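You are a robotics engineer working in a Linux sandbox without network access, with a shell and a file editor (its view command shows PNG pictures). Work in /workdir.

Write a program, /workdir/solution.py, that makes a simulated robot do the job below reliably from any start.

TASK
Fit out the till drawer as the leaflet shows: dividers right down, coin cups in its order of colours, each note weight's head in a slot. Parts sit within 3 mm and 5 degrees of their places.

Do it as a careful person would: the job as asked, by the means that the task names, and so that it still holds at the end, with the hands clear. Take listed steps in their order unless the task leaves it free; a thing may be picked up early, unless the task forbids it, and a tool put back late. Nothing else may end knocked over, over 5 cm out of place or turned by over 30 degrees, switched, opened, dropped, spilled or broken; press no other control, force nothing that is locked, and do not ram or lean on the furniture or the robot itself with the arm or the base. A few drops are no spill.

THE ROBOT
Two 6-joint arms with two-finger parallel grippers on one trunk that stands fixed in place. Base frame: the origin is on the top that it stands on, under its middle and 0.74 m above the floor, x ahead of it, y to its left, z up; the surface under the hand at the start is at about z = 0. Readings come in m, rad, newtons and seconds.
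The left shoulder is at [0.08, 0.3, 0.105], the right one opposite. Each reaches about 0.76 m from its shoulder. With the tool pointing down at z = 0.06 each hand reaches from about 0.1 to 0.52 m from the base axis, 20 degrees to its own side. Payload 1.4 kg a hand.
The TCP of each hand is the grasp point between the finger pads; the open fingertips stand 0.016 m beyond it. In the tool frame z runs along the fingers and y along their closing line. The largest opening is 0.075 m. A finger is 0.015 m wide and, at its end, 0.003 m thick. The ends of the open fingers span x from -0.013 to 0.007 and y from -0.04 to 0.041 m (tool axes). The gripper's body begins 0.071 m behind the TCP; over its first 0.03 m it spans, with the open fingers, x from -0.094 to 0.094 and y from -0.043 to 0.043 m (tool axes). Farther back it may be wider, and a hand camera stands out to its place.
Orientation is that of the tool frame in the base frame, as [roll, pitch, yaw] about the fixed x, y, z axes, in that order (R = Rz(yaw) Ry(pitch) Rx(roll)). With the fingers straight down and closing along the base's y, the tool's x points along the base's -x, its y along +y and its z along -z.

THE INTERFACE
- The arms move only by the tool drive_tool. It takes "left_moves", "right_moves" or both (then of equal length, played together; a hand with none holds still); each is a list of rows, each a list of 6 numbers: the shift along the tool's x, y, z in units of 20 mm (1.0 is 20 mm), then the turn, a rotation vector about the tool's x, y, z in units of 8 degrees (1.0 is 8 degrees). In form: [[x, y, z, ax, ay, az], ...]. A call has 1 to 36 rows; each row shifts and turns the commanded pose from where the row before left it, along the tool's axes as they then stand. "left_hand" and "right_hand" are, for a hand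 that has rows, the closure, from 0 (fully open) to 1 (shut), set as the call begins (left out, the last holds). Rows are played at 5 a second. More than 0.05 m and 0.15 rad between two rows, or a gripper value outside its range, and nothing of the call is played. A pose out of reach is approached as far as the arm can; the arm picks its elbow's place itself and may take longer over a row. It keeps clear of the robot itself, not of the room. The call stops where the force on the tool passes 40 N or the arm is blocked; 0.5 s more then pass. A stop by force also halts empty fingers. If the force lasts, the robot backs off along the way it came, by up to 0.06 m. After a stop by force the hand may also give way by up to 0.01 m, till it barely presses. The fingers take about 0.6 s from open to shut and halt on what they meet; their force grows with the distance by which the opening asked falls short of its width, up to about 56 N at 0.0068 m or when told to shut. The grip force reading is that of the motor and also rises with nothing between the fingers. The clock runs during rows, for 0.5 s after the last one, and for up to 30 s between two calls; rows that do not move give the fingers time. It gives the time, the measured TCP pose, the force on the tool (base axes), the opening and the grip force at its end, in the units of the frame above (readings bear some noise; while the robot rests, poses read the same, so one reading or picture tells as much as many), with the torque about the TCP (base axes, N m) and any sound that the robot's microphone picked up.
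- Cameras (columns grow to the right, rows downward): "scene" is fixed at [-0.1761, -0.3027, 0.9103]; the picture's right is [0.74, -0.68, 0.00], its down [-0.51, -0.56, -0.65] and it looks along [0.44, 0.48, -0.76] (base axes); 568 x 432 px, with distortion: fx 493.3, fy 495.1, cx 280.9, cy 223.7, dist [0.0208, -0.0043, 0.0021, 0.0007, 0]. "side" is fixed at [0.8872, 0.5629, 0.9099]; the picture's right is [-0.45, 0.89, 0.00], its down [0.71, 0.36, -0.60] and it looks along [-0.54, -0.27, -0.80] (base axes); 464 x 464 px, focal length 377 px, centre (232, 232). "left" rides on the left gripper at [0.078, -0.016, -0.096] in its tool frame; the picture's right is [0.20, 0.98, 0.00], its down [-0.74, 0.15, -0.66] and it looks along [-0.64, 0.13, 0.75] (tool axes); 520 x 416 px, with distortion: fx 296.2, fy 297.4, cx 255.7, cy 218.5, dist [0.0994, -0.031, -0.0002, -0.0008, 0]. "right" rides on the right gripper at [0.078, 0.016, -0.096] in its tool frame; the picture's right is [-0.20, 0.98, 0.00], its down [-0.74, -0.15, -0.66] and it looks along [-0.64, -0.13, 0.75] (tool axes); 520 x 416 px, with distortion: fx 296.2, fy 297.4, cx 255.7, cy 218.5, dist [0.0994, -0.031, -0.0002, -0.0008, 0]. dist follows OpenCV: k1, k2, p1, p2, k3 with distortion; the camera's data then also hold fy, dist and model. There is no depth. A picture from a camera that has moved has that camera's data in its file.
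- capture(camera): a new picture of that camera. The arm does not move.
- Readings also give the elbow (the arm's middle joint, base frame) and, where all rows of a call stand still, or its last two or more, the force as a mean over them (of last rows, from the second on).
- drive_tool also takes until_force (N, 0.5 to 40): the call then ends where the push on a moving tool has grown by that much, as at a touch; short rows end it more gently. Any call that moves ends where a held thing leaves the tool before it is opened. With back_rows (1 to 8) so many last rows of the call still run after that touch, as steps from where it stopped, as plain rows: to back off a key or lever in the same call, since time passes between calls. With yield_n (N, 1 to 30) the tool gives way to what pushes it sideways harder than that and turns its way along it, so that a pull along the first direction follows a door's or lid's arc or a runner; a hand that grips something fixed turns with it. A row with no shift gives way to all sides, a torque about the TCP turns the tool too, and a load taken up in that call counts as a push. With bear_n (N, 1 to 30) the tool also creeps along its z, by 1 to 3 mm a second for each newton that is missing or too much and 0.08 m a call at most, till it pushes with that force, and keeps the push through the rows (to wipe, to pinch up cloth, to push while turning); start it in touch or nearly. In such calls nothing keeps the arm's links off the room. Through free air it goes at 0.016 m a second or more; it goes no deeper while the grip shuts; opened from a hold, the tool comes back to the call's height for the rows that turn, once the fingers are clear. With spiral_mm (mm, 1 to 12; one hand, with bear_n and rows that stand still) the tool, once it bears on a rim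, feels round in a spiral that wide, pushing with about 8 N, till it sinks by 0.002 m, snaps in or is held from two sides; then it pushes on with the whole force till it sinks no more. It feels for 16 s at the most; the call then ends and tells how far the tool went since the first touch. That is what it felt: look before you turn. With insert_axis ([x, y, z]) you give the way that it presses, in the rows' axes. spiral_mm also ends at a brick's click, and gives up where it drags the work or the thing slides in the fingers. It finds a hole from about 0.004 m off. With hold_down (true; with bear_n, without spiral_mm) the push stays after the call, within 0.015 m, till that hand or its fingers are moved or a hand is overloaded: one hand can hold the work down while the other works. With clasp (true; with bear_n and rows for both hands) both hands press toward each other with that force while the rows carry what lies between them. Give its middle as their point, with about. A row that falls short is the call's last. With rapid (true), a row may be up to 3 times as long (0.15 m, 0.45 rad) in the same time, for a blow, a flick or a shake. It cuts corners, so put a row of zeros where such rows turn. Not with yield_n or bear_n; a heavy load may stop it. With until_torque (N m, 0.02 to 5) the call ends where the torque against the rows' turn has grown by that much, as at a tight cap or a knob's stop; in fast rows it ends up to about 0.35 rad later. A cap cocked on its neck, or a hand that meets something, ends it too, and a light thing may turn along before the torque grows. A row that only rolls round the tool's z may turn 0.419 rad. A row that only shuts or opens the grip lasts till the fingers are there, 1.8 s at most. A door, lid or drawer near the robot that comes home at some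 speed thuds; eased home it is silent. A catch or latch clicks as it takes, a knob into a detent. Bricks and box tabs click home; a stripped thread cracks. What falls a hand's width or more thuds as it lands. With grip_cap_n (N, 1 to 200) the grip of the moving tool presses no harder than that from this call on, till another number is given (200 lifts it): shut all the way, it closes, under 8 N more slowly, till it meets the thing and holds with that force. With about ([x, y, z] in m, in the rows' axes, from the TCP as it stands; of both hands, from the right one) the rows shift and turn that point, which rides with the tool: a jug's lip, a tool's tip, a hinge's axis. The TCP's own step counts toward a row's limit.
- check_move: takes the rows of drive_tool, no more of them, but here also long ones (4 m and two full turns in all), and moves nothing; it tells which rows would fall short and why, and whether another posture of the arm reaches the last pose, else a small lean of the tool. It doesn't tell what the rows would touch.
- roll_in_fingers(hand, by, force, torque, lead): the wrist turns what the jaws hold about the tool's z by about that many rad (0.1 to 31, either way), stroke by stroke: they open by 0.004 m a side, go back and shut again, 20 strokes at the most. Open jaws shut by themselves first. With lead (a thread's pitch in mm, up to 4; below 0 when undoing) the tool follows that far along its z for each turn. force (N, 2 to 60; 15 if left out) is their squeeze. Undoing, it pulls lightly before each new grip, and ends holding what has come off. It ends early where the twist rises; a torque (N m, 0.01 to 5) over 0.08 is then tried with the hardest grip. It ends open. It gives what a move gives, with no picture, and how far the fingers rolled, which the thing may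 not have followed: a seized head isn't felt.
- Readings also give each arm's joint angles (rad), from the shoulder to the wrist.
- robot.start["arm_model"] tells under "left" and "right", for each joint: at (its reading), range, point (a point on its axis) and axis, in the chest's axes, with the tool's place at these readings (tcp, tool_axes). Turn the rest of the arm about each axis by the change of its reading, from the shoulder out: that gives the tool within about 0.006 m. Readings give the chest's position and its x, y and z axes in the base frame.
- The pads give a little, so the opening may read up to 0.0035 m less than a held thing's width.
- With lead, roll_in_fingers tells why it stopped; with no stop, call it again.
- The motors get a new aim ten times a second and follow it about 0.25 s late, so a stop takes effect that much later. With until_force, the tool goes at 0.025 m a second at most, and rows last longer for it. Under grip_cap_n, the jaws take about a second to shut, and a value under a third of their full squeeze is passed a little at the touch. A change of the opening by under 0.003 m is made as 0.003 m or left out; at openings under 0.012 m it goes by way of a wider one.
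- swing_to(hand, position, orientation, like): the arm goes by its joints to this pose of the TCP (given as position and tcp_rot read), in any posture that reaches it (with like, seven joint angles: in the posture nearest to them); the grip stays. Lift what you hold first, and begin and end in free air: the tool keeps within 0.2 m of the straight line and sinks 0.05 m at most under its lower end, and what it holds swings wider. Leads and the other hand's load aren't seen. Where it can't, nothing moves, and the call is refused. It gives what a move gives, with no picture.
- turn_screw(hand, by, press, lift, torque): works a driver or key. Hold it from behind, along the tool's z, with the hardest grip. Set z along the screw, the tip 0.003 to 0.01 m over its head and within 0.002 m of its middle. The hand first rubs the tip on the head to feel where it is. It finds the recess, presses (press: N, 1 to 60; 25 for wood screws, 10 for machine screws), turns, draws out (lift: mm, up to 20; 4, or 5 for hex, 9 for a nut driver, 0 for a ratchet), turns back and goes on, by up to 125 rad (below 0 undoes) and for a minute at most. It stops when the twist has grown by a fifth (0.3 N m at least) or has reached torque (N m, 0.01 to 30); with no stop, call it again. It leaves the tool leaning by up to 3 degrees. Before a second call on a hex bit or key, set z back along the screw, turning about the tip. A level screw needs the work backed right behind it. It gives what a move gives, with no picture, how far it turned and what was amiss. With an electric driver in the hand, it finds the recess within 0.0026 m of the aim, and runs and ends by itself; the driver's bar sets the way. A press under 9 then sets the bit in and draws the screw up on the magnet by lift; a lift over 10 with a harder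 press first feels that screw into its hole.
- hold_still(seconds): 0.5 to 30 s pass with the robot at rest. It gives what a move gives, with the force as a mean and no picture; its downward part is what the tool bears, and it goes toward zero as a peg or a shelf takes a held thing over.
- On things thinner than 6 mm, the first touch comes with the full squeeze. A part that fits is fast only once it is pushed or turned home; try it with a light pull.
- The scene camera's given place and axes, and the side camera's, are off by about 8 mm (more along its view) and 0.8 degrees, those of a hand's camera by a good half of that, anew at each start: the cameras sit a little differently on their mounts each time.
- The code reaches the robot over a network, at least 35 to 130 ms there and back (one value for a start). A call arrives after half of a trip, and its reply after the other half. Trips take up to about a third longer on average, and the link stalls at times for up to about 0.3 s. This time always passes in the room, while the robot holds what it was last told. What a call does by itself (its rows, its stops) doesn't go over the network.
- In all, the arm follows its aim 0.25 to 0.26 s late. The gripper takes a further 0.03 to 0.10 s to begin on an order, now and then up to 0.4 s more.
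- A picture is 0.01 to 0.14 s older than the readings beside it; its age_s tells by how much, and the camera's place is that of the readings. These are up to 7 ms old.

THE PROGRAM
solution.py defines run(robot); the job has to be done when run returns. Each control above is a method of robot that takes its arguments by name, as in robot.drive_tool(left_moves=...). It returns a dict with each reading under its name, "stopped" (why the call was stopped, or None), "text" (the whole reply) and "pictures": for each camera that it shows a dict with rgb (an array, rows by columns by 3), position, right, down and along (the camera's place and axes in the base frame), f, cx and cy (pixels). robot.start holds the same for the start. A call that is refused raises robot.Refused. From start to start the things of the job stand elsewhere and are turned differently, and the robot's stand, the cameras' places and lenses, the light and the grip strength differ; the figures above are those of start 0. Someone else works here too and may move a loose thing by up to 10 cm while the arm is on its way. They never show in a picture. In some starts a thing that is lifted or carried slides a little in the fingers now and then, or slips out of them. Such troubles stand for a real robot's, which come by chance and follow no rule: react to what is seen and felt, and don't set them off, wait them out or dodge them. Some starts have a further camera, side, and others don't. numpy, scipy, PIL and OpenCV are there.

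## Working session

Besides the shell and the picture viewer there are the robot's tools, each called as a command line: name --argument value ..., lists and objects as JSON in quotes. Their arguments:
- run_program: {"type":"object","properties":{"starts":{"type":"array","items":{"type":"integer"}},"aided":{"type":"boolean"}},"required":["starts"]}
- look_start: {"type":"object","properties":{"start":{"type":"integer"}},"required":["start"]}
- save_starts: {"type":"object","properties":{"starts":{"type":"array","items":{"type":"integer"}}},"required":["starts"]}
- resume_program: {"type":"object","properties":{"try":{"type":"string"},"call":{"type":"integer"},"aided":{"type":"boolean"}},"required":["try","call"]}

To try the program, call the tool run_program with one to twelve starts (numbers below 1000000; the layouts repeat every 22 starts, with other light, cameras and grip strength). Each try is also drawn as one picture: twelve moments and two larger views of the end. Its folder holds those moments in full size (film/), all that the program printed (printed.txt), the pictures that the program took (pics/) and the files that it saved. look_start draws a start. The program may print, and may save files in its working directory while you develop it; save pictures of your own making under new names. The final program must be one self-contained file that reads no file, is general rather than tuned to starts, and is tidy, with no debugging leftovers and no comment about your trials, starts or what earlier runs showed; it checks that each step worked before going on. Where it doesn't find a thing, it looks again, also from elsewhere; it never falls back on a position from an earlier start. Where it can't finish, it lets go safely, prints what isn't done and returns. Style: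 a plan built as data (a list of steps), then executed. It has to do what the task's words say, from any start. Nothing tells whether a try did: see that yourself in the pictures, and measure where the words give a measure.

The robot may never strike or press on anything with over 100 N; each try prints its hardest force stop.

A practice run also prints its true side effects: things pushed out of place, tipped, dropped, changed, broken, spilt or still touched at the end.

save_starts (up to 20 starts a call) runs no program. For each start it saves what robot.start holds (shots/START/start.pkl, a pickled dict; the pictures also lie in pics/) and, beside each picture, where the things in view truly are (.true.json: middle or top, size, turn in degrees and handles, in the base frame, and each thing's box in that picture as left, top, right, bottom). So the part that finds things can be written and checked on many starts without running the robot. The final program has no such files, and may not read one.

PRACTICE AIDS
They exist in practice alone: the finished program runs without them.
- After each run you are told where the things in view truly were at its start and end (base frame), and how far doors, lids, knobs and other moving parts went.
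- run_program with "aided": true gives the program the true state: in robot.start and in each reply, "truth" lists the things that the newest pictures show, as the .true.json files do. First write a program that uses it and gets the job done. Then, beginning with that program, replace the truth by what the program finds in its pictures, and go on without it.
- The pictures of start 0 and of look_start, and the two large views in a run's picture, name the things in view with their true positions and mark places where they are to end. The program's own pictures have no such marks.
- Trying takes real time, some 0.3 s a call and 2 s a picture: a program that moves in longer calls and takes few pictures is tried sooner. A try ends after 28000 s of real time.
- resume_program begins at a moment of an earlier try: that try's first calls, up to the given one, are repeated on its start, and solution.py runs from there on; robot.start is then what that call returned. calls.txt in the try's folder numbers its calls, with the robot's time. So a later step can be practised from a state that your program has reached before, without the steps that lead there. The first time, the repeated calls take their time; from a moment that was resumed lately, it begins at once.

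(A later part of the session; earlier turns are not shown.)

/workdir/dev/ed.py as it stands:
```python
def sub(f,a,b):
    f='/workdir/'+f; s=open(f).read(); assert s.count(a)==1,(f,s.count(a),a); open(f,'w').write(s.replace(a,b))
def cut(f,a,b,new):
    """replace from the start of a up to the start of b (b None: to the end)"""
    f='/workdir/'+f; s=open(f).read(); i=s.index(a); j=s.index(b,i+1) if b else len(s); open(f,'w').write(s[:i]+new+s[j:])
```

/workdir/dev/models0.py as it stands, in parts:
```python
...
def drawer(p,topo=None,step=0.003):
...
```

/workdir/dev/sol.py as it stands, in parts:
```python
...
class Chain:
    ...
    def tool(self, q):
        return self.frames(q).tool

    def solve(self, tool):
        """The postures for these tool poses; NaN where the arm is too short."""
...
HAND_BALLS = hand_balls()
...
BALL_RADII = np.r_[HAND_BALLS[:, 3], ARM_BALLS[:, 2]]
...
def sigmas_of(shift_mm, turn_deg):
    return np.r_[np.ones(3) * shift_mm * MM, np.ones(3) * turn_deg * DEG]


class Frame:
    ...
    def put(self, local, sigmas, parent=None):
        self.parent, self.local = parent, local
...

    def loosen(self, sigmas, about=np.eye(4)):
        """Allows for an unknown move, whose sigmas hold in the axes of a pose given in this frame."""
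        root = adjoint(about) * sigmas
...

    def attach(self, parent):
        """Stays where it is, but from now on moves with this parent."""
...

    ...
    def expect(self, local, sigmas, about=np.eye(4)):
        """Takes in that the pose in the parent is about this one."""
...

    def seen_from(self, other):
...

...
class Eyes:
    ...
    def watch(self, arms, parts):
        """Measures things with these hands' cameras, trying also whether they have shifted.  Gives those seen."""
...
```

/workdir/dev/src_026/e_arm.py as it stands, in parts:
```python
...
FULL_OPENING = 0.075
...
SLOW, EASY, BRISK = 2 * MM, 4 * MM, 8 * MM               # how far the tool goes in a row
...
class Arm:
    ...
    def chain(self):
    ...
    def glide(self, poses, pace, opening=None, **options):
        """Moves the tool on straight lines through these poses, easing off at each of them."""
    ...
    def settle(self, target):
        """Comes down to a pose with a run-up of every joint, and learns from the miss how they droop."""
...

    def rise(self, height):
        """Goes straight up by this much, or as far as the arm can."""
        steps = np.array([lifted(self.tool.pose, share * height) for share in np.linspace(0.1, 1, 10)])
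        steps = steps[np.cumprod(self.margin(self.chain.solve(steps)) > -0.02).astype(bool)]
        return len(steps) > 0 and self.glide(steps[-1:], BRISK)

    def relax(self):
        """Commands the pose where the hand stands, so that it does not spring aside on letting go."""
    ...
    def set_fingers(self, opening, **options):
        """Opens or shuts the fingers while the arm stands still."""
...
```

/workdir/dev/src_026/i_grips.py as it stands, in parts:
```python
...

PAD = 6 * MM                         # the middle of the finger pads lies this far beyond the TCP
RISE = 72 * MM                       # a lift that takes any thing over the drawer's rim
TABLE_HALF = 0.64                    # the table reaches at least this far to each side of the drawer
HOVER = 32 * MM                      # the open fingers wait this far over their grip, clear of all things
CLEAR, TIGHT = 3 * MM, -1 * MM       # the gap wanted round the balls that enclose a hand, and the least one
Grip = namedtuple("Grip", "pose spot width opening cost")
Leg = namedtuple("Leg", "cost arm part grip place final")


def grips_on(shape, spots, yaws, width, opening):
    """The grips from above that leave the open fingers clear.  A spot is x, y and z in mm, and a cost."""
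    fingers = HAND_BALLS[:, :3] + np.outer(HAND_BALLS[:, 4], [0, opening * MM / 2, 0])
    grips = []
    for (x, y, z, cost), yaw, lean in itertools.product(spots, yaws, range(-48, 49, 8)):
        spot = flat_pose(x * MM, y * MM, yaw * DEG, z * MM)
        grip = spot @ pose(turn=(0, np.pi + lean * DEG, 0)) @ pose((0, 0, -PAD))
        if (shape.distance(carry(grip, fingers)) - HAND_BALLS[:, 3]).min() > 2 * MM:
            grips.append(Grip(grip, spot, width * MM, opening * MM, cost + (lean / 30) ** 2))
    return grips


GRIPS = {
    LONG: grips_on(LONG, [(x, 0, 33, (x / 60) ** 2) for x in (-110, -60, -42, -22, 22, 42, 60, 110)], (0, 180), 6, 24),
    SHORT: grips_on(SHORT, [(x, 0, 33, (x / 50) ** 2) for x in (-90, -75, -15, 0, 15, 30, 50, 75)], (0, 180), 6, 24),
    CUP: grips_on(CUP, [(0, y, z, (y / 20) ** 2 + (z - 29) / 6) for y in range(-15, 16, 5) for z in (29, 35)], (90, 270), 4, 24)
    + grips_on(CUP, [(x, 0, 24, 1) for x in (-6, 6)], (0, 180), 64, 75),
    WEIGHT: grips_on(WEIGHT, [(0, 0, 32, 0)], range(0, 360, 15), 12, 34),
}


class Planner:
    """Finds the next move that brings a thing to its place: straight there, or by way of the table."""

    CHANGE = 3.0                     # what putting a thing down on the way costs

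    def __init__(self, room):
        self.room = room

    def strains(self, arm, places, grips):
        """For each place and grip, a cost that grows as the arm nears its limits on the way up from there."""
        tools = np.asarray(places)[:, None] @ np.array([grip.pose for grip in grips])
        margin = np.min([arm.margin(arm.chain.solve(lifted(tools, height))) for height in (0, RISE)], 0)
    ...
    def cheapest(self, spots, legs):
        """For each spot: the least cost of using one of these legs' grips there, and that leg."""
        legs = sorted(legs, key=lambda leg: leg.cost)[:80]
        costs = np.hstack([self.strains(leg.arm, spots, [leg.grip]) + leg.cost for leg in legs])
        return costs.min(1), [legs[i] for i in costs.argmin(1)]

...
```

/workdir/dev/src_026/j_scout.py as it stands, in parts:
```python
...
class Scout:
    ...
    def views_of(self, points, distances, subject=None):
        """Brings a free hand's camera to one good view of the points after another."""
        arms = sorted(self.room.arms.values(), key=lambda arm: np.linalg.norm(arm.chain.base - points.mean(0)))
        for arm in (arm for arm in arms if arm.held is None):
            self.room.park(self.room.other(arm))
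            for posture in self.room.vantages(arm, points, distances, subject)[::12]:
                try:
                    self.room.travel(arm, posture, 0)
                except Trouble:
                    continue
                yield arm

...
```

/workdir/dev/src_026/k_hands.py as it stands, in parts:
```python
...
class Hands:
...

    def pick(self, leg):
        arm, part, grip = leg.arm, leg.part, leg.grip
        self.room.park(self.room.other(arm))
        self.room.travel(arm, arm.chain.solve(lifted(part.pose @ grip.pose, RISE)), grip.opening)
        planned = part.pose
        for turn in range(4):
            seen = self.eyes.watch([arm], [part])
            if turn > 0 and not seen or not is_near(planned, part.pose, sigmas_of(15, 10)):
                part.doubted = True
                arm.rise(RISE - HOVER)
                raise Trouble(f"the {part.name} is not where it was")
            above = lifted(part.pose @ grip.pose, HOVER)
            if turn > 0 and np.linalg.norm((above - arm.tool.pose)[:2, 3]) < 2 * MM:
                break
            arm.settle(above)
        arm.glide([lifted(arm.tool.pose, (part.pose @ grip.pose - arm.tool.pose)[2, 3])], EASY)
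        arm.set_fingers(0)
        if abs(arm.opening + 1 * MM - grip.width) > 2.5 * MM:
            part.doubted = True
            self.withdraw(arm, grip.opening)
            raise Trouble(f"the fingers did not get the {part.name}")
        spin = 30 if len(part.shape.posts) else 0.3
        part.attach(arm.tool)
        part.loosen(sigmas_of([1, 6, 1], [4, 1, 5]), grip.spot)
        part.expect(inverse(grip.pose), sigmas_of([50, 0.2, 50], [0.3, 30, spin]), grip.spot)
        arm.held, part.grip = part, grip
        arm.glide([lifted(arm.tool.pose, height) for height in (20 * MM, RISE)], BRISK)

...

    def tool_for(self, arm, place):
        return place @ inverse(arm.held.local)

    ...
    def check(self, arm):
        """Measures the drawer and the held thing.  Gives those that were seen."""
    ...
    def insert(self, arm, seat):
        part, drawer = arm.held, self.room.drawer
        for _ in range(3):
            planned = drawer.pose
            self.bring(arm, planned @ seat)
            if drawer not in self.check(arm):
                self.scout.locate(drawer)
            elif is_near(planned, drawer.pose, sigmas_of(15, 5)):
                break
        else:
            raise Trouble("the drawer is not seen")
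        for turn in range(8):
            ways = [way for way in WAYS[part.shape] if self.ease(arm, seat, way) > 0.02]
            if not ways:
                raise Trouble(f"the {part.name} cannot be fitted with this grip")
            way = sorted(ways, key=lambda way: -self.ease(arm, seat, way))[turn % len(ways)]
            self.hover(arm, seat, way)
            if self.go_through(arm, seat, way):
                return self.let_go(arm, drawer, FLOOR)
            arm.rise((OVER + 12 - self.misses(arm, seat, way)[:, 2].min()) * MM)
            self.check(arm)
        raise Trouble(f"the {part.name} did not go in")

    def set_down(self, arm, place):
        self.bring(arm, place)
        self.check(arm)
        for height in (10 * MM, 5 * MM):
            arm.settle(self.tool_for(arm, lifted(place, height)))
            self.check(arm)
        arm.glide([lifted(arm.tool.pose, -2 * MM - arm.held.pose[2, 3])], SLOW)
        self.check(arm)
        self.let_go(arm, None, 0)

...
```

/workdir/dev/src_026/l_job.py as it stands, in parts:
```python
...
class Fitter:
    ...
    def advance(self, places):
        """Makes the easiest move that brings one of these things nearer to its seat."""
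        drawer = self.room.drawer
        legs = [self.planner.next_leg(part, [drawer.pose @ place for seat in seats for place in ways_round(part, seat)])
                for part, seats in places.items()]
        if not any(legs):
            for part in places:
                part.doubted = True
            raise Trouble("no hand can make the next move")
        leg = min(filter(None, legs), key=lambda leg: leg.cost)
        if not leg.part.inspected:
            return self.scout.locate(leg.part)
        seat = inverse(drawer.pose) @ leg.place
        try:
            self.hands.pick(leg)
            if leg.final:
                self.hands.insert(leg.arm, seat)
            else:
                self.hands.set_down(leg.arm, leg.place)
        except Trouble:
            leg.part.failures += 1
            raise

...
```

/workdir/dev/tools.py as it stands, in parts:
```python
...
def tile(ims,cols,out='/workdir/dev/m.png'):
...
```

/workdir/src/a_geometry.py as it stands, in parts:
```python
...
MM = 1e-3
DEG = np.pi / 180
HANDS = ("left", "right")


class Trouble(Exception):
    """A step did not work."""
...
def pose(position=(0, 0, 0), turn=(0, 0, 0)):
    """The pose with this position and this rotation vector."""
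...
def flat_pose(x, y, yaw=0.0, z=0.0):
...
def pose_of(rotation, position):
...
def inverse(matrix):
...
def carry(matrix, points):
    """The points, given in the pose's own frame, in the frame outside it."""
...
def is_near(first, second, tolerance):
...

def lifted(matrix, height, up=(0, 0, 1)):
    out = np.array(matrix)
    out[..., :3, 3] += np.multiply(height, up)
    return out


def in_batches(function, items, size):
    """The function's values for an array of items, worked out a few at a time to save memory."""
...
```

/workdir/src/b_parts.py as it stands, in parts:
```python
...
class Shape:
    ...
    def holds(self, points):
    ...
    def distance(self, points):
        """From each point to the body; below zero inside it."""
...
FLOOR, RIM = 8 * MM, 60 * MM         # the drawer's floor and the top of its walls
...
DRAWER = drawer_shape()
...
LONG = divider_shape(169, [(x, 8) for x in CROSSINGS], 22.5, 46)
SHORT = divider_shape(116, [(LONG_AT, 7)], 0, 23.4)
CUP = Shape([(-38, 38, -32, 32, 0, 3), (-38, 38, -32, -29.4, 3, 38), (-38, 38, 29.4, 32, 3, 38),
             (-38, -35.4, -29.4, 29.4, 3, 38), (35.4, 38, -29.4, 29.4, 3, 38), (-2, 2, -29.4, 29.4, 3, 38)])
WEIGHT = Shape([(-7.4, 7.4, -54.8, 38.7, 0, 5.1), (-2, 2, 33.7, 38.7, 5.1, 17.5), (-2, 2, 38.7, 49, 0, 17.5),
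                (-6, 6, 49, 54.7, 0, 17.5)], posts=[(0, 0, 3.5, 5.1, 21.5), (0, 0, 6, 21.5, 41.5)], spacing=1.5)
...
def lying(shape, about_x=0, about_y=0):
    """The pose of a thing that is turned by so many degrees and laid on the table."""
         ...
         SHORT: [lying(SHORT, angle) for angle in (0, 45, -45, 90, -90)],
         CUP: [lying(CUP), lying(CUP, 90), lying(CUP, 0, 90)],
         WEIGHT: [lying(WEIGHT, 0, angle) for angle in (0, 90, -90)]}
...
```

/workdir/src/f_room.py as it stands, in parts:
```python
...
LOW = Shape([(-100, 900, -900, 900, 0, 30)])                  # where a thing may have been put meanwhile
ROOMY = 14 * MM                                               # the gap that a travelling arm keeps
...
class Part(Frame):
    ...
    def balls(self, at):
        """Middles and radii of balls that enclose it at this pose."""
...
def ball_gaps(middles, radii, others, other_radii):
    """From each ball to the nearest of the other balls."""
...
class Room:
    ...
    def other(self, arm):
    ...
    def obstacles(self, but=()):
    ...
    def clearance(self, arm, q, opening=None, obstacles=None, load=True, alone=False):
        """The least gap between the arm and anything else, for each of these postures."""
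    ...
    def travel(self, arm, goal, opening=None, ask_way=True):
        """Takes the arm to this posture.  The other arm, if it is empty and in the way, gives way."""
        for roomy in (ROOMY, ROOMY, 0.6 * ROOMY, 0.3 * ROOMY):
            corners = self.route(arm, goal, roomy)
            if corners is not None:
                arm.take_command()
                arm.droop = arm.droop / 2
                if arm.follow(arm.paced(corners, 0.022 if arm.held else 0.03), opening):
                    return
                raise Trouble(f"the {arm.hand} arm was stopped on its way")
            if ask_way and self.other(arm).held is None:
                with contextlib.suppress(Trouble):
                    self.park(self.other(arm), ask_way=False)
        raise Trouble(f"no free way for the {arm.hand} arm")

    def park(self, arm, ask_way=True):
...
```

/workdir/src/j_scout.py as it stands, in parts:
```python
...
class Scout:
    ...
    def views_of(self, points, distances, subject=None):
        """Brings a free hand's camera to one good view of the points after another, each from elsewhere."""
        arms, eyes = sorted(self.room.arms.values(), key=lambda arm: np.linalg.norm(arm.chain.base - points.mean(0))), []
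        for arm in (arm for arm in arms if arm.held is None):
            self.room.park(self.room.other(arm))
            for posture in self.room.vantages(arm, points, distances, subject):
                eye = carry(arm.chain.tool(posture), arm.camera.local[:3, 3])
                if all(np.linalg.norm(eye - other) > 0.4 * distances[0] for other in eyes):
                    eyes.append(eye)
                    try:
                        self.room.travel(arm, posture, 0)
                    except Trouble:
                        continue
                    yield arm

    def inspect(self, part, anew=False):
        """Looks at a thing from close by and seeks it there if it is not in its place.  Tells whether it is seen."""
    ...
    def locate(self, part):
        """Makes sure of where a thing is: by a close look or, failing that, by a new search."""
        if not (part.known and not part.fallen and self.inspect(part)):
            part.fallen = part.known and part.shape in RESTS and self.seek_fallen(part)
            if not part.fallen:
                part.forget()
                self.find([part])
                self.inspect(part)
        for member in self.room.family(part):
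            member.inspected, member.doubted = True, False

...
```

```bash
cd /workdir; cat dev/ed.py; cat build.sh; cat dev/inst.py dev/rec.py; cat dev/sim.py
```

```text
def sub(f,a,b):
    f='/workdir/'+f; s=open(f).read(); assert s.count(a)==1,(f,s.count(a),a); open(f,'w').write(s.replace(a,b))
def cut(f,a,b,new):
    """replace from the start of a up to the start of b (b None: to the end)"""
    f='/workdir/'+f; s=open(f).read(); i=s.index(a); j=s.index(b,i+1) if b else len(s); open(f,'w').write(s[:i]+new+s[j:])
#!/bin/bash
cd /workdir; cat src/*.py "$@" > solution.py; cp solution.py dev/sol.py
python dev/lint.py

import time
def f1(x): return '['+' '.join(f'{v:.1f}' for v in np.ravel(x))+']'
def tw(T): d=to_twist(T); return f1(d[:3]*1e3)+f1(d[3:]/DEG)
def things_of(R):
    seen={}
    for r in [R.start]+[e['reply'] for e in R.log]:
        for x in r.get('truth') or []: seen[(x['name'],*np.round(x['centre'],2))]=x
    return list(seen.values())
def true_z(R,room,part):
    """true foot/top, and the estimate's error against the truth, in the drawer's frame"""
    for e in R.log[::-1][:3]:
        T=e['reply'].get('truth') or []
        ts=[t for t in T if t['name']==part.name or 'cup' in part.name and t['name']=='coin cup']
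        ds=[t for t in T if t['name']=='till drawer']
        if ts:
            t=min(ts,key=lambda t:np.linalg.norm(t['centre']-part.middle))
            if np.linalg.norm(t['centre']-part.middle)<0.04:
                out=f"{t['foot_top_z'][0]*1e3-8:.0f}/{(t['foot_top_z'][1]-part.shape.bounds[2,1])*1e3-8:.0f}"
                if ds:
                    rel=part.seen_from(room.drawer); z=carry(rel,part.shape.corners)[:,2]
                    er=np.r_[(carry(rel,part.shape.middle)-carry(inverse(true_pose(ds[0])),t['centre']))[:2],z.min()-t['foot_top_z'][0],z.max()-t['foot_top_z'][1]]*1e3
                    out+=' E'+','.join(f'{v:.0f}' for v in er).replace('-0','0')
                return out
    return '?'
def wrapm(obj,name,before=None,after=None):
    f=getattr(obj,name)
    def g(*a,**k):
        if before: before(*a,**k)
        r=f(*a,**k)
        if after: after(r,*a,**k)
        return r
    setattr(obj,name,g)
def instrument(R,F):
    room,eyes,scout,hands=F.room,F.eyes,F.scout,F.hands; t0=time.time()
    S={'seat':None,'fits':[]}
    wrapm(eyes,'track',after=lambda r,v,*a: S['fits'].append(' '.join(f"{p.name[0]}{f.score*100:.0f}" for p,f in r.items() if p is room.drawer or p is S.get('part'))))
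    def wa(r,arms,parts):
        n=len(arms); f=S['fits']; S['fits']=[' '.join(f[:n])+(' | '+' '.join(f[-n:]) if len(f)>n else '')]
    wrapm(eyes,'watch',lambda *a: S['fits'].clear(),wa)
    def pk(leg): S['part']=leg.part; dbg(f"#{len(R.log)} PICK {leg.part.name} {leg.arm.hand} cost {leg.cost:.1f} final {leg.final} spot {f1(leg.grip.spot[:3,3]*1e3)} lean {np.arcsin((inverse(leg.grip.spot)@leg.grip.pose)[2,0])/DEG:.0f} t={time.time()-t0:.0f}")
    for a in room.arms.values():
        def sf(o,a=a,**k):
            if o==0 and S.get('leg'): S['at']=tw(inverse(S['leg'].part.pose@S['leg'].grip.pose)@a.tool.pose)
        wrapm(a,'set_fingers',sf,lambda r,o,a=a,**k: o==0 and dbg('   at grip',S['at'],*S['fits'][-2:],f'opening {a.opening*1e3:.1f}'))
        wrapm(a,'settle',lambda T,a=a: S.update(what='hov'))
        wrapm(a,'glide',lambda P,*x,**k: S.update(what=f'go{len(P)}'))
        wrapm(a,'rise',after=lambda *x: S.update(what='up'))
        wrapm(a,'send',after=lambda r,*x,**k: r or dbg(f"#{len(R.log)} STOP",R.log[-1]['reply']['stopped'],R.log[-1]['reply']['text'][:160].replace('\n',' ')))
    wrapm(hands,'pick',lambda leg:(pk(leg),S.update(leg=leg,seat=None)))
    wrapm(hands,'insert',lambda arm,seat:(S.update(seat=seat),S.pop('way',0)))
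    wrapm(hands,'set_down',lambda arm,place:(S.update(seat=None),dbg('   set down at',tw(place))))
    wrapm(hands,'hover',lambda arm,seat,way: S.update(way=way))
    wrapm(scout,'locate',lambda p: dbg(f"#{len(R.log)} locate",p.name,end=' '),lambda r,p: dbg(f"-> #{len(R.log)}",tw(p.pose) if p.known else None))
    wrapm(hands,'let_go',after=lambda r,arm,parent,fl: dbg(f"#{len(R.log)} LEFT",tw(S['part'].local if S['seat'] is None else inverse(S['seat'])@S['part'].local),'T'+true_z(R,room,S['part']),*S['fits'][-2:]))
    def chk(r,arm,*a):
        if S['seat'] is None or 'way' not in S: dbg(f"#{len(R.log)}",tw(arm.held.pose),*S['fits'][-2:]); return
        way=S['way']; what=S.pop('what',''); d=hands.misses(arm,S['seat'],way,way.hover if what=='hov' else np.eye(4))
        T=inverse(S['seat'])@arm.held.seen_from(room.drawer); g=arm.held.grip
        Fo=[e['reply'] for e in R.log if e['call']=='drive_tool'][-1][arm.hand+'_ft_force']; h=to_twist(inverse(g.spot)@inverse(g.pose@arm.held.local)@g.spot)/sigmas_of(1,1)
        dbg(f"#{len(R.log)} {what}",f1(d[0])+f1(d[-1]),f'r{to_twist(T)[3]/DEG:.0f} h'+','.join(f'{v:.0f}' for v in h[[0,2,4,5]]),f'F{Fo[2]:.0f}','T'+true_z(R,room,arm.held),*S['fits'][-2:])
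    wrapm(hands,'check',after=chk)
    return S
_run=run; _Fitter=Fitter; _print=print
def run(robot):
    global Fitter,print
    R=Rec(robot)
    def Fitter(r): F=_Fitter(r); instrument(R,F); return F
    def print(*a,**k):
        if 'file' not in k: dbg(f"#{len(R.log)} >>",*a)
        _print(*a,**k)
    try: _run(R)
    finally: R.start['all']=things_of(R); R.save()


# ---- dev: recorder and truth helpers
import pickle
class Rec:
    def __init__(s,robot): s.robot=robot; s.start=robot.start; s.Refused=robot.Refused; s.log=[]; s.truth=robot.start.get('truth'); s.tag=''
    def __getattr__(s,name):
        f=getattr(s.robot,name)
        def call(**k):
            r=f(**k); e={a:b for a,b in r.items() if a!='pictures'}
            e['pictures']={c:{**p,'rgb':cv2.imencode('.png',p['rgb'],[cv2.IMWRITE_PNG_COMPRESSION,1])[1]} for c,p in r.get('pictures',{}).items()}
            s.log.append(dict(call=name,args=k,reply=e,tag=s.tag))
            if r.get('truth'): s.truth=r['truth']
            return r
        return call
    def save(s): pickle.dump((s.start,s.log),open('log.pkl','wb'))
def true_pose(t):
    T=flat_pose(*t['centre'][:2],t['yaw']*DEG,t['foot_top_z'][0])
    return T@flat_pose(0,0.013) if t['name']=='till drawer' else T
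SHAPES={'till drawer':DRAWER,'divider rack':RACK,'long divider':LONG,'short divider':SHORT,'coin cup':CUP,'note weight':WEIGHT,'till drawer leaflet':Shape([(-210,210,-97,97,0,265)],spacing=50)}
def truth_for(room,things):
    """true poses for each part (lists of alternatives)"""
    out={}
    for p in room.parts:
        nm={'drawer':'till drawer','rack':'divider rack','leaflet':'till drawer leaflet'}.get(p.name,'coin cup' if 'cup' in p.name else p.name)
        out[p]=[true_pose(t)@(flat_pose(0,-0.097)@LEAFLET_LEAN if p.name=='leaflet' else np.eye(4)) for t in things if t['name']==nm]
    return out
def off_by(p,T,Ts):
    best=None
    for U in Ts:
        for F in [U]+([U@flat_pose(0,0,np.pi)] if 'cup' in p.name or 'long' in p.name else []):
            d=to_twist(inverse(F)@T); d=np.r_[d[:3]*1e3,d[3:]/DEG]
            if best is None or np.abs(d[:3]).sum()+np.abs(d[3:]).sum()*0.2<np.abs(best[:3]).sum()+np.abs(best[3:]).sum()*0.2: best=d
    return best
_dbg=[]
def dbg(*a,**k):
    if not _dbg: _dbg.append(open('dbg.txt','w'))
    print(*a,file=_dbg[0],flush=True,**k)
"""offline logic test with stubbed vision: sim.py LAYOUT... ; env FAULT=drop:N | move:N"""
import sys,os,traceback; sys.path.insert(0,'/workdir/dev')
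from tools import *
import sol; from sol import *
os.makedirs('/tmp/sim',exist_ok=True)
def things(n):
    T={}
    for s in (n,n+22):
        if s<40:
            for t in truth(s): T[(t['name'],*np.round(t['centre'],2))]=t
    return list(T.values())
class Obj:
    def __init__(s,shape,paint,T): s.shape,s.paint,s.T,s.by=shape,paint,T,None
class World:
    class Refused(Exception): pass
    def __init__(s,n,fault):
        s.start=start(n); s.t=0; s.calls=0; s.ch={h:Chain(s.start,h) for h in HANDS}; s.o={h:.075 for h in HANDS}; s.fault=fault; s.picks=0; s.hit=0
        s.cmd={h:pose_of(Rotation.from_euler('xyz',s.start[h+'_tcp_rot']).as_matrix(),s.start[h+'_position']) for h in HANDS}
        s.q={h:s.ch[h].solve(s.cmd[h]) for h in HANDS}; s.X={h:inverse(s.cmd[h])@camera_pose(s.start['pictures'][h]) for h in HANDS}
        s.objs=[]; cols=list(CUP_COLOURS)
        for t in things(n):
            T=true_pose(t); nm=t['name']
            if 'leaflet' in nm: s.objs.append(Obj(LEAFLET,None,T@flat_pose(0,-0.097)@LEAFLET_LEAN))
            elif 'divider' not in nm or 'rack' in nm: s.objs.append(Obj(SHAPES[nm],cols.pop() if 'cup' in nm else None,T))
        s.rack=[o for o in s.objs if o.shape is RACK][0]; s.drawer=[o for o in s.objs if o.shape is DRAWER][0]
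        s.objs+=[Obj(SHORT if i else LONG,None,s.rack.T@flat_pose(x*MM,0,np.pi/2,6*MM)) for i,x in enumerate(RACK_SLOTS)]
    def tool(s,h): return s.ch[h].tool(s.q[h])
    def reply(s,stop=None,text=''):
        r={'stopped':stop,'text':text,'time':s.t,'pictures':{}}; s.calls+=1
        for h in HANDS:
            T=s.tool(h); r.update({h+'_tcp_rot':Rotation.from_matrix(T[:3,:3]).as_euler('xyz'),h+'_position':T[:3,3],h+'_opening':s.o[h],h+'_ft_force':[0,0,0],h+'_joint angles':np.insert(s.q[h],2,0)})
        return r
    def capture(s,camera): s.calls+=1; return {'pictures':{camera:{**s.start['pictures'][camera],'rgb':np.zeros((2,2,3),np.uint8),'name':camera}}}
    def camera(s,name): return s.tool(name)@s.X[name] if name in HANDS else camera_pose(s.start['pictures'][name])
    def swing_to(s,hand,position,orientation,like): s.cmd[hand]=pose_of(Rotation.from_euler('xyz',orientation).as_matrix(),position); return s.reply()
    def land(s,o,shift=0):
        L=inverse(s.drawer.T)@o.T; o.T=flat_pose(*o.T[:2,3]+shift,yaw_of(o.T),FLOOR if abs(L[0,3])<.17 and abs(L[1,3])<.12 else 0); o.by=None
    def drive_tool(s,**k):
        for h in HANDS:
            if h+'_hand' in k:
                want=0.075*(1-k[h+'_hand']); held=[o for o in s.objs if o.by==h]
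                if held and want>s.o[h]: s.land(held[0]); held=[]
                if not held:
                    s.o[h]=want; pad=carry(s.tool(h),[0,0,PAD])
                    for o in s.objs:
                        if want==0 and o.shape in GRIPS:
                            g=min(GRIPS[o.shape],key=lambda g:np.linalg.norm(to_twist(inverse(o.T@g.pose)@s.tool(h))/sigmas_of(1,1)))
                            if np.linalg.norm((o.T@g.pose-s.tool(h))[:3,3])<.006: o.by=h; o.L=inverse(s.tool(h))@o.T; s.o[h]=g.width-MM; s.picks+=1; o.rows=0
            for r in k.get(h+'_moves',[]):
                assert np.linalg.norm(r[:3])*.02<=.05 and np.linalg.norm(r[3:])*8*DEG<=.15
                s.cmd[h]=s.cmd[h]@from_twist(np.array(r)*sigmas_of(20,8)); s.t+=0.2; q=s.ch[h].solve(s.cmd[h])
                if np.isnan(q).any() or (q<s.ch[h].limits[:,0]).any() or (q>s.ch[h].limits[:,1]).any(): return s.reply(None,'out of reach')
                Fr=FRICTION+FRICTION_BY_LOAD*np.abs(s.ch[h].load(q)); s.q[h]=np.clip(s.q[h],q-Fr,q+Fr); B=s.ch[h].balls(s.q[h],s.o[h])[:-2]
                for o in s.objs:
                    if o.by==h:
                        o.T=s.tool(h)@o.L; o.rows+=1
                        if s.fault==f'drop:{s.picks}' and o.rows==6: s.land(o,0.012); s.o[h]=0; return s.reply('the thing left')
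                    elif o.by is None:
                        d=(o.shape.distance(carry(inverse(o.T),B))-BALL_RADII[:-2])
                        if d[-len(ARM_BALLS):].min()<-.003 or d.min()<-.008: s.hit+=1; dbg(f'   HIT {h} {d.min()*1e3:.0f} ball {d.argmin()} r={o.shape.radius:.2f}')
        s.t+=.5; return s.reply()
class V(View):
    def __init__(s,pic,camera):
        s.camera=camera; s.name=pic['name']; s.size=np.array(W.start['pictures'][s.name]['rgb'].shape[1::-1]); s.focal=np.array([pic['f']]*2); s.centre=np.array([pic['cx'],pic['cy']]); s.lens=np.zeros(5)
sol.Eyes.develop=lambda s,name,pic:V(pic,s.cameras[name])
def cands(part): return [o for o in W.objs if o.shape is part.shape and o.paint in (None,part.paint)]
def measure(s,view,part):
    g=part.seen_from(view.camera); C=inverse(W.camera(view.name)); S=part.spread(view.camera)+np.diag(sigmas_of(1,.5)**2)
    L=outline(view,part.shape,g,s.hider(view,part))
    if len(L.points)<8: return Fit(g)
    for o in cands(part):
        d=to_twist(inverse(g)@C@o.T)
        if d@np.linalg.solve(S,d)<40:
            rows=np.einsum('ni,nij->nj',L.normals,view.slopes(g,L.points)[1]); I=rows.T@rows*3
            return Fit(g@from_twist(np.linalg.solve(I+np.linalg.inv(part.spread(view.camera)+1e-12*np.eye(6)),I@d)),I,.7,3*len(L.points),L.share,.6)
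    return Fit(g,np.zeros((6,6)),.2,3*len(L.points),L.share,.1)
def search(s,view,part,enough,*a):
    kept=s.room.estimate.save(); part.forget(); blank=s.room.estimate.save()
    for o in cands(part):
        s.room.estimate.restore(blank); part.put(o.T,sigmas_of([3,3,.3],[.1,.1,2]))
        if o.by is None and s.room.has_space_for(part):
            f=measure(s,view,part)
            if f.share>.6 and f.length>100: s.believe(view,part,f); return Find(.8,None,part.pose)
    s.room.estimate.restore(kept); return Find(0,None,None)
sol.Eyes.measure=measure; sol.Eyes.search=search; sol.Eyes.is_turned_round=lambda *a:False; sol.Scout.read_leaflet=lambda s:list(CUP_COLOURS)
tv=sol.Hands.pick
def pick(s,leg):
    if W.fault==f'move:{W.picks+1}':
        W.fault=''; o=min(cands(leg.part),key=lambda o:np.linalg.norm(o.T-leg.part.pose)); D=flat_pose(-.04,.05)
        for p in ([o] if o.shape in (CUP,WEIGHT) else [p for p in W.objs if p.shape in (RACK,LONG,SHORT) and np.linalg.norm((p.T-W.rack.T)[:3,3])<.1]): p.T=D@p.T
    return tv(s,leg)
sol.Hands.pick=pick
rt=sol.Room.route; RS=[]
def route(s,arm,goal,roomy):
    t=time.time(); c=rt(s,arm,goal,roomy); L=lambda c:sum(np.linalg.norm((a-b)*JOINT_EFFORT) for a,b in zip(c,c[1:]))
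    RS.append((time.time()-t,0 if c is None else len(c),0 if c is None else L(c)-L([c[0],c[-1]]))); return c
sol.Room.route=route
for n in map(int,sys.argv[1:]):
    RS.clear()
    W=World(n,os.environ.get('FAULT','')); t=time.time(); os.makedirs(f'/tmp/sim/{n}',exist_ok=True); os.chdir(f'/tmp/sim/{n}'); sol._dbg.clear(); sol.Rec.save=lambda s:None
    if len(W.objs)<15: print(n,'incomplete truth'); continue
    try: sol.run(W)
    except Exception: print(''.join(traceback.format_exc().splitlines(True)[-7:]))
    print(n,f'picks {W.picks} hits {W.hit} calls {W.calls} sim {W.t:.0f}s real {time.time()-t:.0f}s routes {len(RS)} failed {sum(r[1]==0 for r in RS)} bent {sum(r[1]>2 for r in RS)} time {sum(r[0] for r in RS):.0f} max {max(r[0] for r in RS):.1f} detour {np.sort([r[2] for r in RS])[-5:]}',flush=True)
```

```bash
cd /workdir; cat > /tmp/e1.py <<'EOF'
import sys; sys.path.insert(0,'/workdir/dev')
from ed import *
# scout naming
sub('src/j_scout.py','''        arms, eyes = sorted(self.room.arms.values(), key=lambda arm: np.linalg.norm(arm.chain.base - points.mean(0))), []
''','''        arms = sorted(self.room.arms.values(), key=lambda arm: np.linalg.norm(arm.chain.base - points.mean(0)))
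        visited = []
''')
sub('src/j_scout.py','''for other in eyes):
                    eyes.append(eye)''','''for other in visited):
                    visited.append(eye)''')
sub('src/j_scout.py','''                self.inspect(part)
        for member''','''                self.inspect(part)
            elif (np.abs(part.seen_from(self.room.drawer)[:2, 3]) < DRAWER.bounds[:2, 1]).all():
                part.attach(self.room.drawer)
        for member''')
# arm
sub('src/e_arm.py','''    def rise(self, height):
        """Goes straight up by this much, or as far as the arm can."""
        steps = np.array([lifted(self.tool.pose, share * height) for share in np.linspace(0.1, 1, 10)])''',
'''    def rise(self, height, up=UP):
        """Goes straight up by this much, or as far as the arm can."""
        steps = np.array([lifted(self.tool.pose, share * height, up) for share in np.linspace(0.1, 1, 10)])''')
sub('src/a_geometry.py','up=(0, 0, 1)):','up=UP):')
sub('src/a_geometry.py','HANDS = ("left", "right")\n','UP = (0, 0, 1)\nHANDS = ("left", "right")\n')
sub('src/f_room.py','''        for roomy in (ROOMY, ROOMY, 0.6''','''        if np.isnan(goal).any():
            raise Trouble(f"the {arm.hand} hand cannot reach")
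        for roomy in (ROOMY, ROOMY, 0.6''')
cut('src/i_grips.py','PAD = 6 * MM',None,'''RISE = 72 * MM                       # a lift that takes any thing over the drawer's rim
TABLE_HALF = 0.64                    # the table reaches at least this far to each side of the drawer
HOVER = 32 * MM                      # the open fingers wait this far over their grip, clear of all things
CLEAR, TIGHT = 3 * MM, -1 * MM       # the gap wanted round the balls that enclose a hand, and the least one
Leg = namedtuple("Leg", "cost arm part grip place final taker", defaults=(None,))


class Grip(namedtuple("Grip", "pose spot rest width opening press cost")):
    """A tool pose in a thing's frame, for taking it from above while it rests in a certain way.

    The spot is where the pads touch it, with z toward where the hand comes from and y along the closing line.
    """

    def backed(self, distance):
        return lifted(self.pose, distance, self.spot[:3, 2])

    def up(self, place):
        return (place @ self.spot)[..., :3, 2]


def grips_on(shape, spots, yaws, width, opening, tips=10, press=0, rolls=((0, 0),)):
    """The grips that leave the open fingers clear, in mm and degrees.  A spot is x, y and z, and a cost.

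    The fingertips reach so far beyond the spot; for a flat thing they are pressed on, onto the table.
    """
    fingers = HAND_BALLS[:, :3] + np.outer(HAND_BALLS[:, 4], [0, opening * MM / 2, 0])
    grips = []
    for roll, (*point, cost), yaw, lean in itertools.product(rolls, spots, yaws, range(-48, 49, 8)):
        rest = lying(shape, *roll)
        spot = pose_of(rest[:3, :3].T, np.multiply(point, MM)) @ flat_pose(0, 0, yaw * DEG)
        grip = spot @ pose(turn=(0, np.pi + lean * DEG, 0)) @ pose((0, 0, (tips - 16) * MM))
        if (shape.distance(carry(grip, fingers)) - HAND_BALLS[:, 3]).min() > 2 * MM:
            grips.append(Grip(grip, spot, rest, width * MM, opening * MM, press * MM, cost + (lean / 30) ** 2))
    return grips


def divider_grips(shape, standing, flat):
    """By the faces at these places while it stands, and by the edges at those while it lies flat."""
    return (grips_on(shape, [(x, 0, 33, (x / shape.radius / 400) ** 2) for x in standing], (0, 180), 6, 24)
            + grips_on(shape, [(x, 0, 23, (x / 60) ** 2) for x in flat], (0, 180), 46, 58, 1, 5, ABOUT_X))


ABOUT_X, ABOUT_Y = ((90, 0), (-90, 0)), ((0, 90), (0, -90))
GRIPS = {
    LONG: divider_grips(LONG, (-110, -60, -42, -22, 22, 42, 60, 110), (-150, -115, -55, -25, 25, 55, 115, 150)),
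    SHORT: divider_grips(SHORT, (-90, -75, -15, 0, 15, 30, 50, 75), (-105, -75, -15, 15, 45, 75, 105)),
    CUP: grips_on(CUP, [(0, y, z, (y / 20) ** 2 + (z - 29) / 6) for y in range(-15, 16, 5) for z in (29, 35)],
                  (90, 270), 4, 24)
    + grips_on(CUP, [(x, 0, 24, 1) for x in (-6, 6)], (0, 180), 64, 75)
    + grips_on(CUP, [(x, 0, 14, 0) for x in (-20, 0, 20)], (0, 180), 64, 75, rolls=[(180, 0)])
    + [grip for side in (1, -1) for grip in
       grips_on(CUP, [(x, 29 * side, 19, 0) for x in (-20, 0, 20)], (0, 180), 38, 52, rolls=[(90 * side, 0)])
       + grips_on(CUP, [(35 * side, y, 19, 0) for y in (-15, 0, 15)], (90, 270), 38, 52, rolls=[(0, -90 * side)])],
    WEIGHT: grips_on(WEIGHT, [(0, 0, 32, 0)], range(0, 360, 15), 12, 34)
    + grips_on(WEIGHT, [(0, y, 2.5, 0) for y in (-45, -35)], (90, 270), 5, 22, 5.5, 4, ABOUT_Y),
}


def is_upright(grip):
    return grip.rest[2, 2] > 0.5


class Planner:
    """Finds the next move that brings a thing to its place.

    That is straight there or by way of the table.  A thing that has fallen over is first passed to the other hand.
    """

    CHANGE = 3.0                     # what putting a thing down on the way costs

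    def __init__(self, room):
        self.room = room

    def strains(self, arm, places, grips):
        """For each place and grip, a cost that grows as the arm nears its limits on the way up from there."""
        margin = np.min([arm.margin(arm.chain.solve(np.asarray(places)[:, None] @ [grip.backed(height) for grip in grips]))
                         for height in (0, RISE)], 0)
        return np.where(margin > 0.05, 0.15 / np.maximum(margin, 0.05), np.inf)

    def approach(self, leg, place):
        """Postures in coming down on the thing at this place."""
        return leg.arm.chain.solve(place @ [leg.grip.backed(height) for height in (0, 0.02, 0.045, RISE)])

    def gap(self, leg, place):
        """The room that the open hand has in that."""
        return self.room.clearance(leg.arm, self.approach(leg, place), leg.grip.opening,
                                   self.room.obstacles([leg.part]), load=False, alone=True).min()

    def options(self, part, places):
        """The legs that end at one of these places, with any arm and grip that can be used there.

        Each failure with the thing adds chance to the costs, so that the next try goes another way.
        """
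        legs, grips = [], [grip for grip in GRIPS[part.shape] if grip.up(places[0])[2] > 0.5]
        for arm in self.room.arms.values() if grips else []:
            costs = self.strains(arm, places, grips) + [grip.cost for grip in grips]
            costs += self.room.random.uniform(0, min(part.failures, 4), costs.shape)
            legs += [Leg(costs[i, k], arm, part, grips[k], places[i], True) for i, k in np.argwhere(costs < np.inf)]
        gaps = [self.gap(leg, leg.place) for leg in legs]
        legs = [leg._replace(cost=leg.cost + 3 * max(CLEAR - gap, 0) / MM) for leg, gap in zip(legs, gaps) if gap > TIGHT]
        return sorted(legs, key=lambda leg: leg.cost)

    def free_spots(self, part, rest=np.eye(4)):
        """Poses on the table that leave room round the thing, and a cost for crowding."""
        middle = self.room.drawer.pose[1, 3]
        spots = np.array([flat_pose(x, middle + y, yaw) for x, y, yaw in itertools.product(
            np.arange(0.08, 0.5, 0.025), np.arange(-TABLE_HALF, TABLE_HALF, 0.025), np.arange(0, 360, 20) * DEG)]) @ rest
        local, radii = part.balls(np.eye(4))
        middles = local @ np.swapaxes(spots[:, :3, :3], 1, 2) + spots[:, None, :3, 3]
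        gaps = np.minimum(middles[..., 0] - 0.03, TABLE_HALF - np.abs(middles[..., 1] - middle)).min(1) - radii[0]
        for arm in self.room.arms.values():
            apart = np.linalg.norm(middles[..., :2] - arm.chain.base[:2], axis=-1).min(1)
            gaps = np.minimum(gaps, apart - 0.11 - radii[0])
        for shape, at in self.room.obstacles([part]):
            near = (gaps > 0.01) & (np.linalg.norm(spots[:, :3, 3] - carry(at, shape.middle), axis=1)
                                    < shape.radius + part.shape.radius + 0.1)
            apart = in_batches(lambda some: shape.distance(some).min(1), carry(inverse(at), middles[near]), 500)
            gaps[near] = np.minimum(gaps[near], apart - radii[0])
        return spots[gaps > 0.015], 0.03 / np.minimum(gaps[gaps > 0.015], 0.1)

    def resting_place(self, arm):
        """A free spot where the arm can set down what it holds."""
        part, grip = arm.held, arm.held.grip
        leg = Leg(0, arm, part, grip._replace(pose=lifted(inverse(part.local), 2 * grip.press, grip.spot[:3, 2])), None, False)
        spots, crowding = self.free_spots(part, grip.rest)
        costs = self.strains(arm, spots, [leg.grip])[:, 0] + crowding
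        for i in np.argsort(costs)[:300]:
            if costs[i] < np.inf and self.gap(leg, spots[i]) > CLEAR:
                return spots[i]
        raise Trouble(f"no place to set down the {part.name}")

    def cheapest(self, spots, legs):
        """For each spot: the least cost of using one of these legs' grips there, and that leg."""
        costs = np.hstack([self.strains(leg.arm, spots, [leg.grip]) + leg.cost for leg in legs[:80]])
        return costs.min(1), [legs[i] for i in costs.argmin(1)]

    def by_table(self, part, picks, puts):
        """Legs to a free spot from which one of the puts can go on, the best first."""
        spots, crowding = self.free_spots(part)
        (first_costs, firsts), (second_costs, seconds) = self.cheapest(spots, picks), self.cheapest(spots, puts)
        costs = first_costs + second_costs + crowding + self.CHANGE
        for i in np.argsort(costs)[:300]:
            if costs[i] < np.inf and all(self.gap(legs[i], spots[i]) > CLEAR for legs in (firsts, seconds)):
                yield firsts[i]._replace(cost=costs[i], place=spots[i], final=False)

    def by_air(self, part, picks):
        """Legs to a place in the air where the other hand can take the thing by an upright grip, the best first."""
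        grips, random = list(filter(is_upright, GRIPS[part.shape])), self.room.random
        spots = np.tile(np.eye(4), (5000, 1, 1))
        spots[:, :3, :3] = Rotation.from_quat(random.normal(size=(len(spots), 4))).as_matrix()
        spots[:, :3, 3] = random.uniform((0.22, -0.12, 0.14), (0.42, 0.12, 0.3), (len(spots), 3))
        for pick in picks[:12]:
            arm, strains = self.room.other(pick.arm), self.strains(pick.arm, spots, [pick.grip])
            easy = np.argsort(strains[:, 0])[:300]
            costs = strains[easy] + self.strains(arm, spots[easy], grips) + [grip.cost for grip in grips]
            for i, k in zip(*np.unravel_index(np.argsort(costs, None)[:400], costs.shape)):
                taker = Leg(0, arm, part, grips[k], spots[easy[i]], False)
                if costs[i, k] < np.inf and self.can_pass(pick, taker):
                    yield pick._replace(place=taker.place, final=False, taker=taker)

    def can_pass(self, giver, taker):
        """Whether the two hands and the thing between them keep clear of each other and of all else."""
        place, part = taker.place, taker.part
        bodies = [leg.arm.chain.balls(self.approach(leg, place), leg.grip.opening) for leg in (giver, taker)]
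        middles = part.balls(place)[0]
        return (all(ball_gaps(coming, BALL_RADII, holding[0], BALL_RADII).min() > ROOMY for coming, holding in (bodies, bodies[::-1]))
                and all(shape.distance(carry(inverse(at), middles)).min() > 0.06
                        for shape, at in self.room.obstacles([part]) + [(LOW, np.eye(4))])
                and min(self.gap(giver, place), self.gap(taker, place)) > ROOMY)

    def next_leg(self, part, goals):
        """The first leg of the best way to one of the goals, with the cost of the whole way, or None."""
        picks, puts = self.options(part, [part.pose]), self.options(part, goals)
        upright = [pick for pick in picks if is_upright(pick.grip)]
        ways = [put._replace(cost=pick.cost + put.cost - put.grip.cost) for pick in upright for put in puts
                if pick.arm is put.arm and pick.grip is put.grip]
        if upright and puts and all(way.cost > 2 * self.CHANGE for way in ways):
            ways += itertools.islice(self.by_table(part, upright, puts), 1)
        return min(ways, key=lambda way: way.cost) if ways else next(self.by_air(part, picks), None)
''')
cut('src/k_hands.py','    def pick(self, leg):','    def tool_for','''    def grasp(self, leg):
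        """Comes down on a thing, correcting the aim by the hand's own camera, and shuts the fingers on it."""
        arm, part, grip = leg.arm, leg.part, leg.grip
        self.room.travel(arm, arm.chain.solve(part.pose @ grip.backed(RISE)), grip.opening)
        planned, up = part.pose, grip.up(part.pose)
        for turn in range(4):
            seen = self.eyes.watch([arm], [part])
            if turn > 0 and not seen or not is_near(planned, part.pose, sigmas_of(15, 10)):
                part.doubted = True
                arm.rise(RISE - HOVER, up)
                raise Trouble(f"the {part.name} is not where it was")
            above = part.pose @ grip.backed(HOVER)
            if turn > 0 and np.linalg.norm(np.cross((above - arm.tool.pose)[:3, 3], up)) < 2 * MM:
                break
            arm.settle(above)
        up = grip.up(part.pose)
        arm.glide([lifted(arm.tool.pose, (part.pose @ grip.pose - arm.tool.pose)[:3, 3] @ up - grip.press, up)], EASY)
        arm.set_fingers(0)
        if abs(arm.opening + 1 * MM - grip.width) > 2.5 * MM:
            part.doubted = True
            self.withdraw(arm, grip.opening, up)
            raise Trouble(f"the fingers did not get the {part.name}")
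        spin = 30 if len(part.shape.posts) else 0.3
        part.attach(arm.tool)
        part.loosen(sigmas_of([1, 6, 1], [4, 1, 5]), grip.spot)
        part.expect(inverse(grip.pose), sigmas_of([50, 0.2, 50], [0.3, 30, spin]), grip.spot)
        arm.held, part.grip, part.fallen = part, grip, False

    def pick(self, leg):
        self.room.park(self.room.other(leg.arm))
        self.grasp(leg)
        leg.arm.glide([lifted(leg.arm.tool.pose, height) for height in (20 * MM, RISE)], BRISK)

    def hand_over(self, giver, taker):
        """Holds a thing out at the place of the other hand's leg, and lets go once that hand has it."""
        part, grip = giver.held, giver.held.grip
        self.room.travel(giver, giver.chain.solve(taker.place @ grip.pose))
        self.check(giver)
        giver.settle(self.tool_for(giver, taker.place))
        self.check(giver)
        self.grasp(taker)
        giver.held = None
        self.withdraw(giver, grip.opening, grip.up(part.pose))

    def withdraw(self, arm, opening, up=UP):
        arm.relax()
        arm.set_fingers(opening)
        arm.rise(RISE - 10 * MM, up)

    def let_go(self, arm, parent, place):
        """Opens the fingers and rises.  The thing is then taken to rest as it would at this place in the parent."""
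        part, grip = arm.held, arm.held.grip
        part.attach(parent)
        part.loosen(sigmas_of([1, 1, 5], [3, 3, 1]), inverse(grip.rest))
        part.expect(place, sigmas_of([50, 50, 1], [1, 1, 30]), inverse(grip.rest))
        arm.held = part.grip = None
        self.withdraw(arm, min(grip.width + 14 * MM, FULL_OPENING))
        part.doubted = part not in self.eyes.watch([arm, self.room.other(arm)], [self.room.drawer, part])

''')
sub('src/k_hands.py','return self.let_go(arm, drawer, FLOOR)','return self.let_go(arm, drawer, seat)')
sub('src/k_hands.py','''-2 * MM - arm.held.pose[2, 3])], SLOW)
        self.check(arm)
        self.let_go(arm, None, 0)''','''(place - arm.held.pose)[2, 3] - 2 * MM)], SLOW)
        self.check(arm)
        self.let_go(arm, None, place)''')
sub('src/l_job.py','''key=lambda leg: leg.cost)''','''key=lambda leg: (not leg.part.fallen, leg.cost))''')
sub('src/l_job.py','''                self.hands.insert(leg.arm, seat)
            else:''','''                self.hands.insert(leg.arm, seat)
            elif leg.taker:
                self.hands.hand_over(leg.arm, leg.taker)
            else:''')
sub('src/b_parts.py','CUP: [lying(CUP), lying(CUP, 90), lying(CUP, 0, 90)],','CUP: [lying(CUP, *roll) for roll in ((0, 0), (90, 0), (0, 90), (180, 0))],')
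EOF
python /tmp/e1.py && ./build.sh dev/rec.py dev/inst.py; grep -n "PAD" src/* dev/*.py | head
```

```text
dev/good_023.py:1350:PAD = 6 * MM                         # the middle of the finger pads lies this far beyond the TCP
dev/good_023.py:1363:        grip = spot @ pose(turn=(0, np.pi + lean * DEG, 0)) @ pose((0, 0, -PAD))
dev/plant.py:10:    g=leg.grip.pose; spot=carry(g,[0,0,PAD])*1e3
dev/sim.py:44:                    s.o[h]=want; pad=carry(s.tool(h),[0,0,PAD])
```

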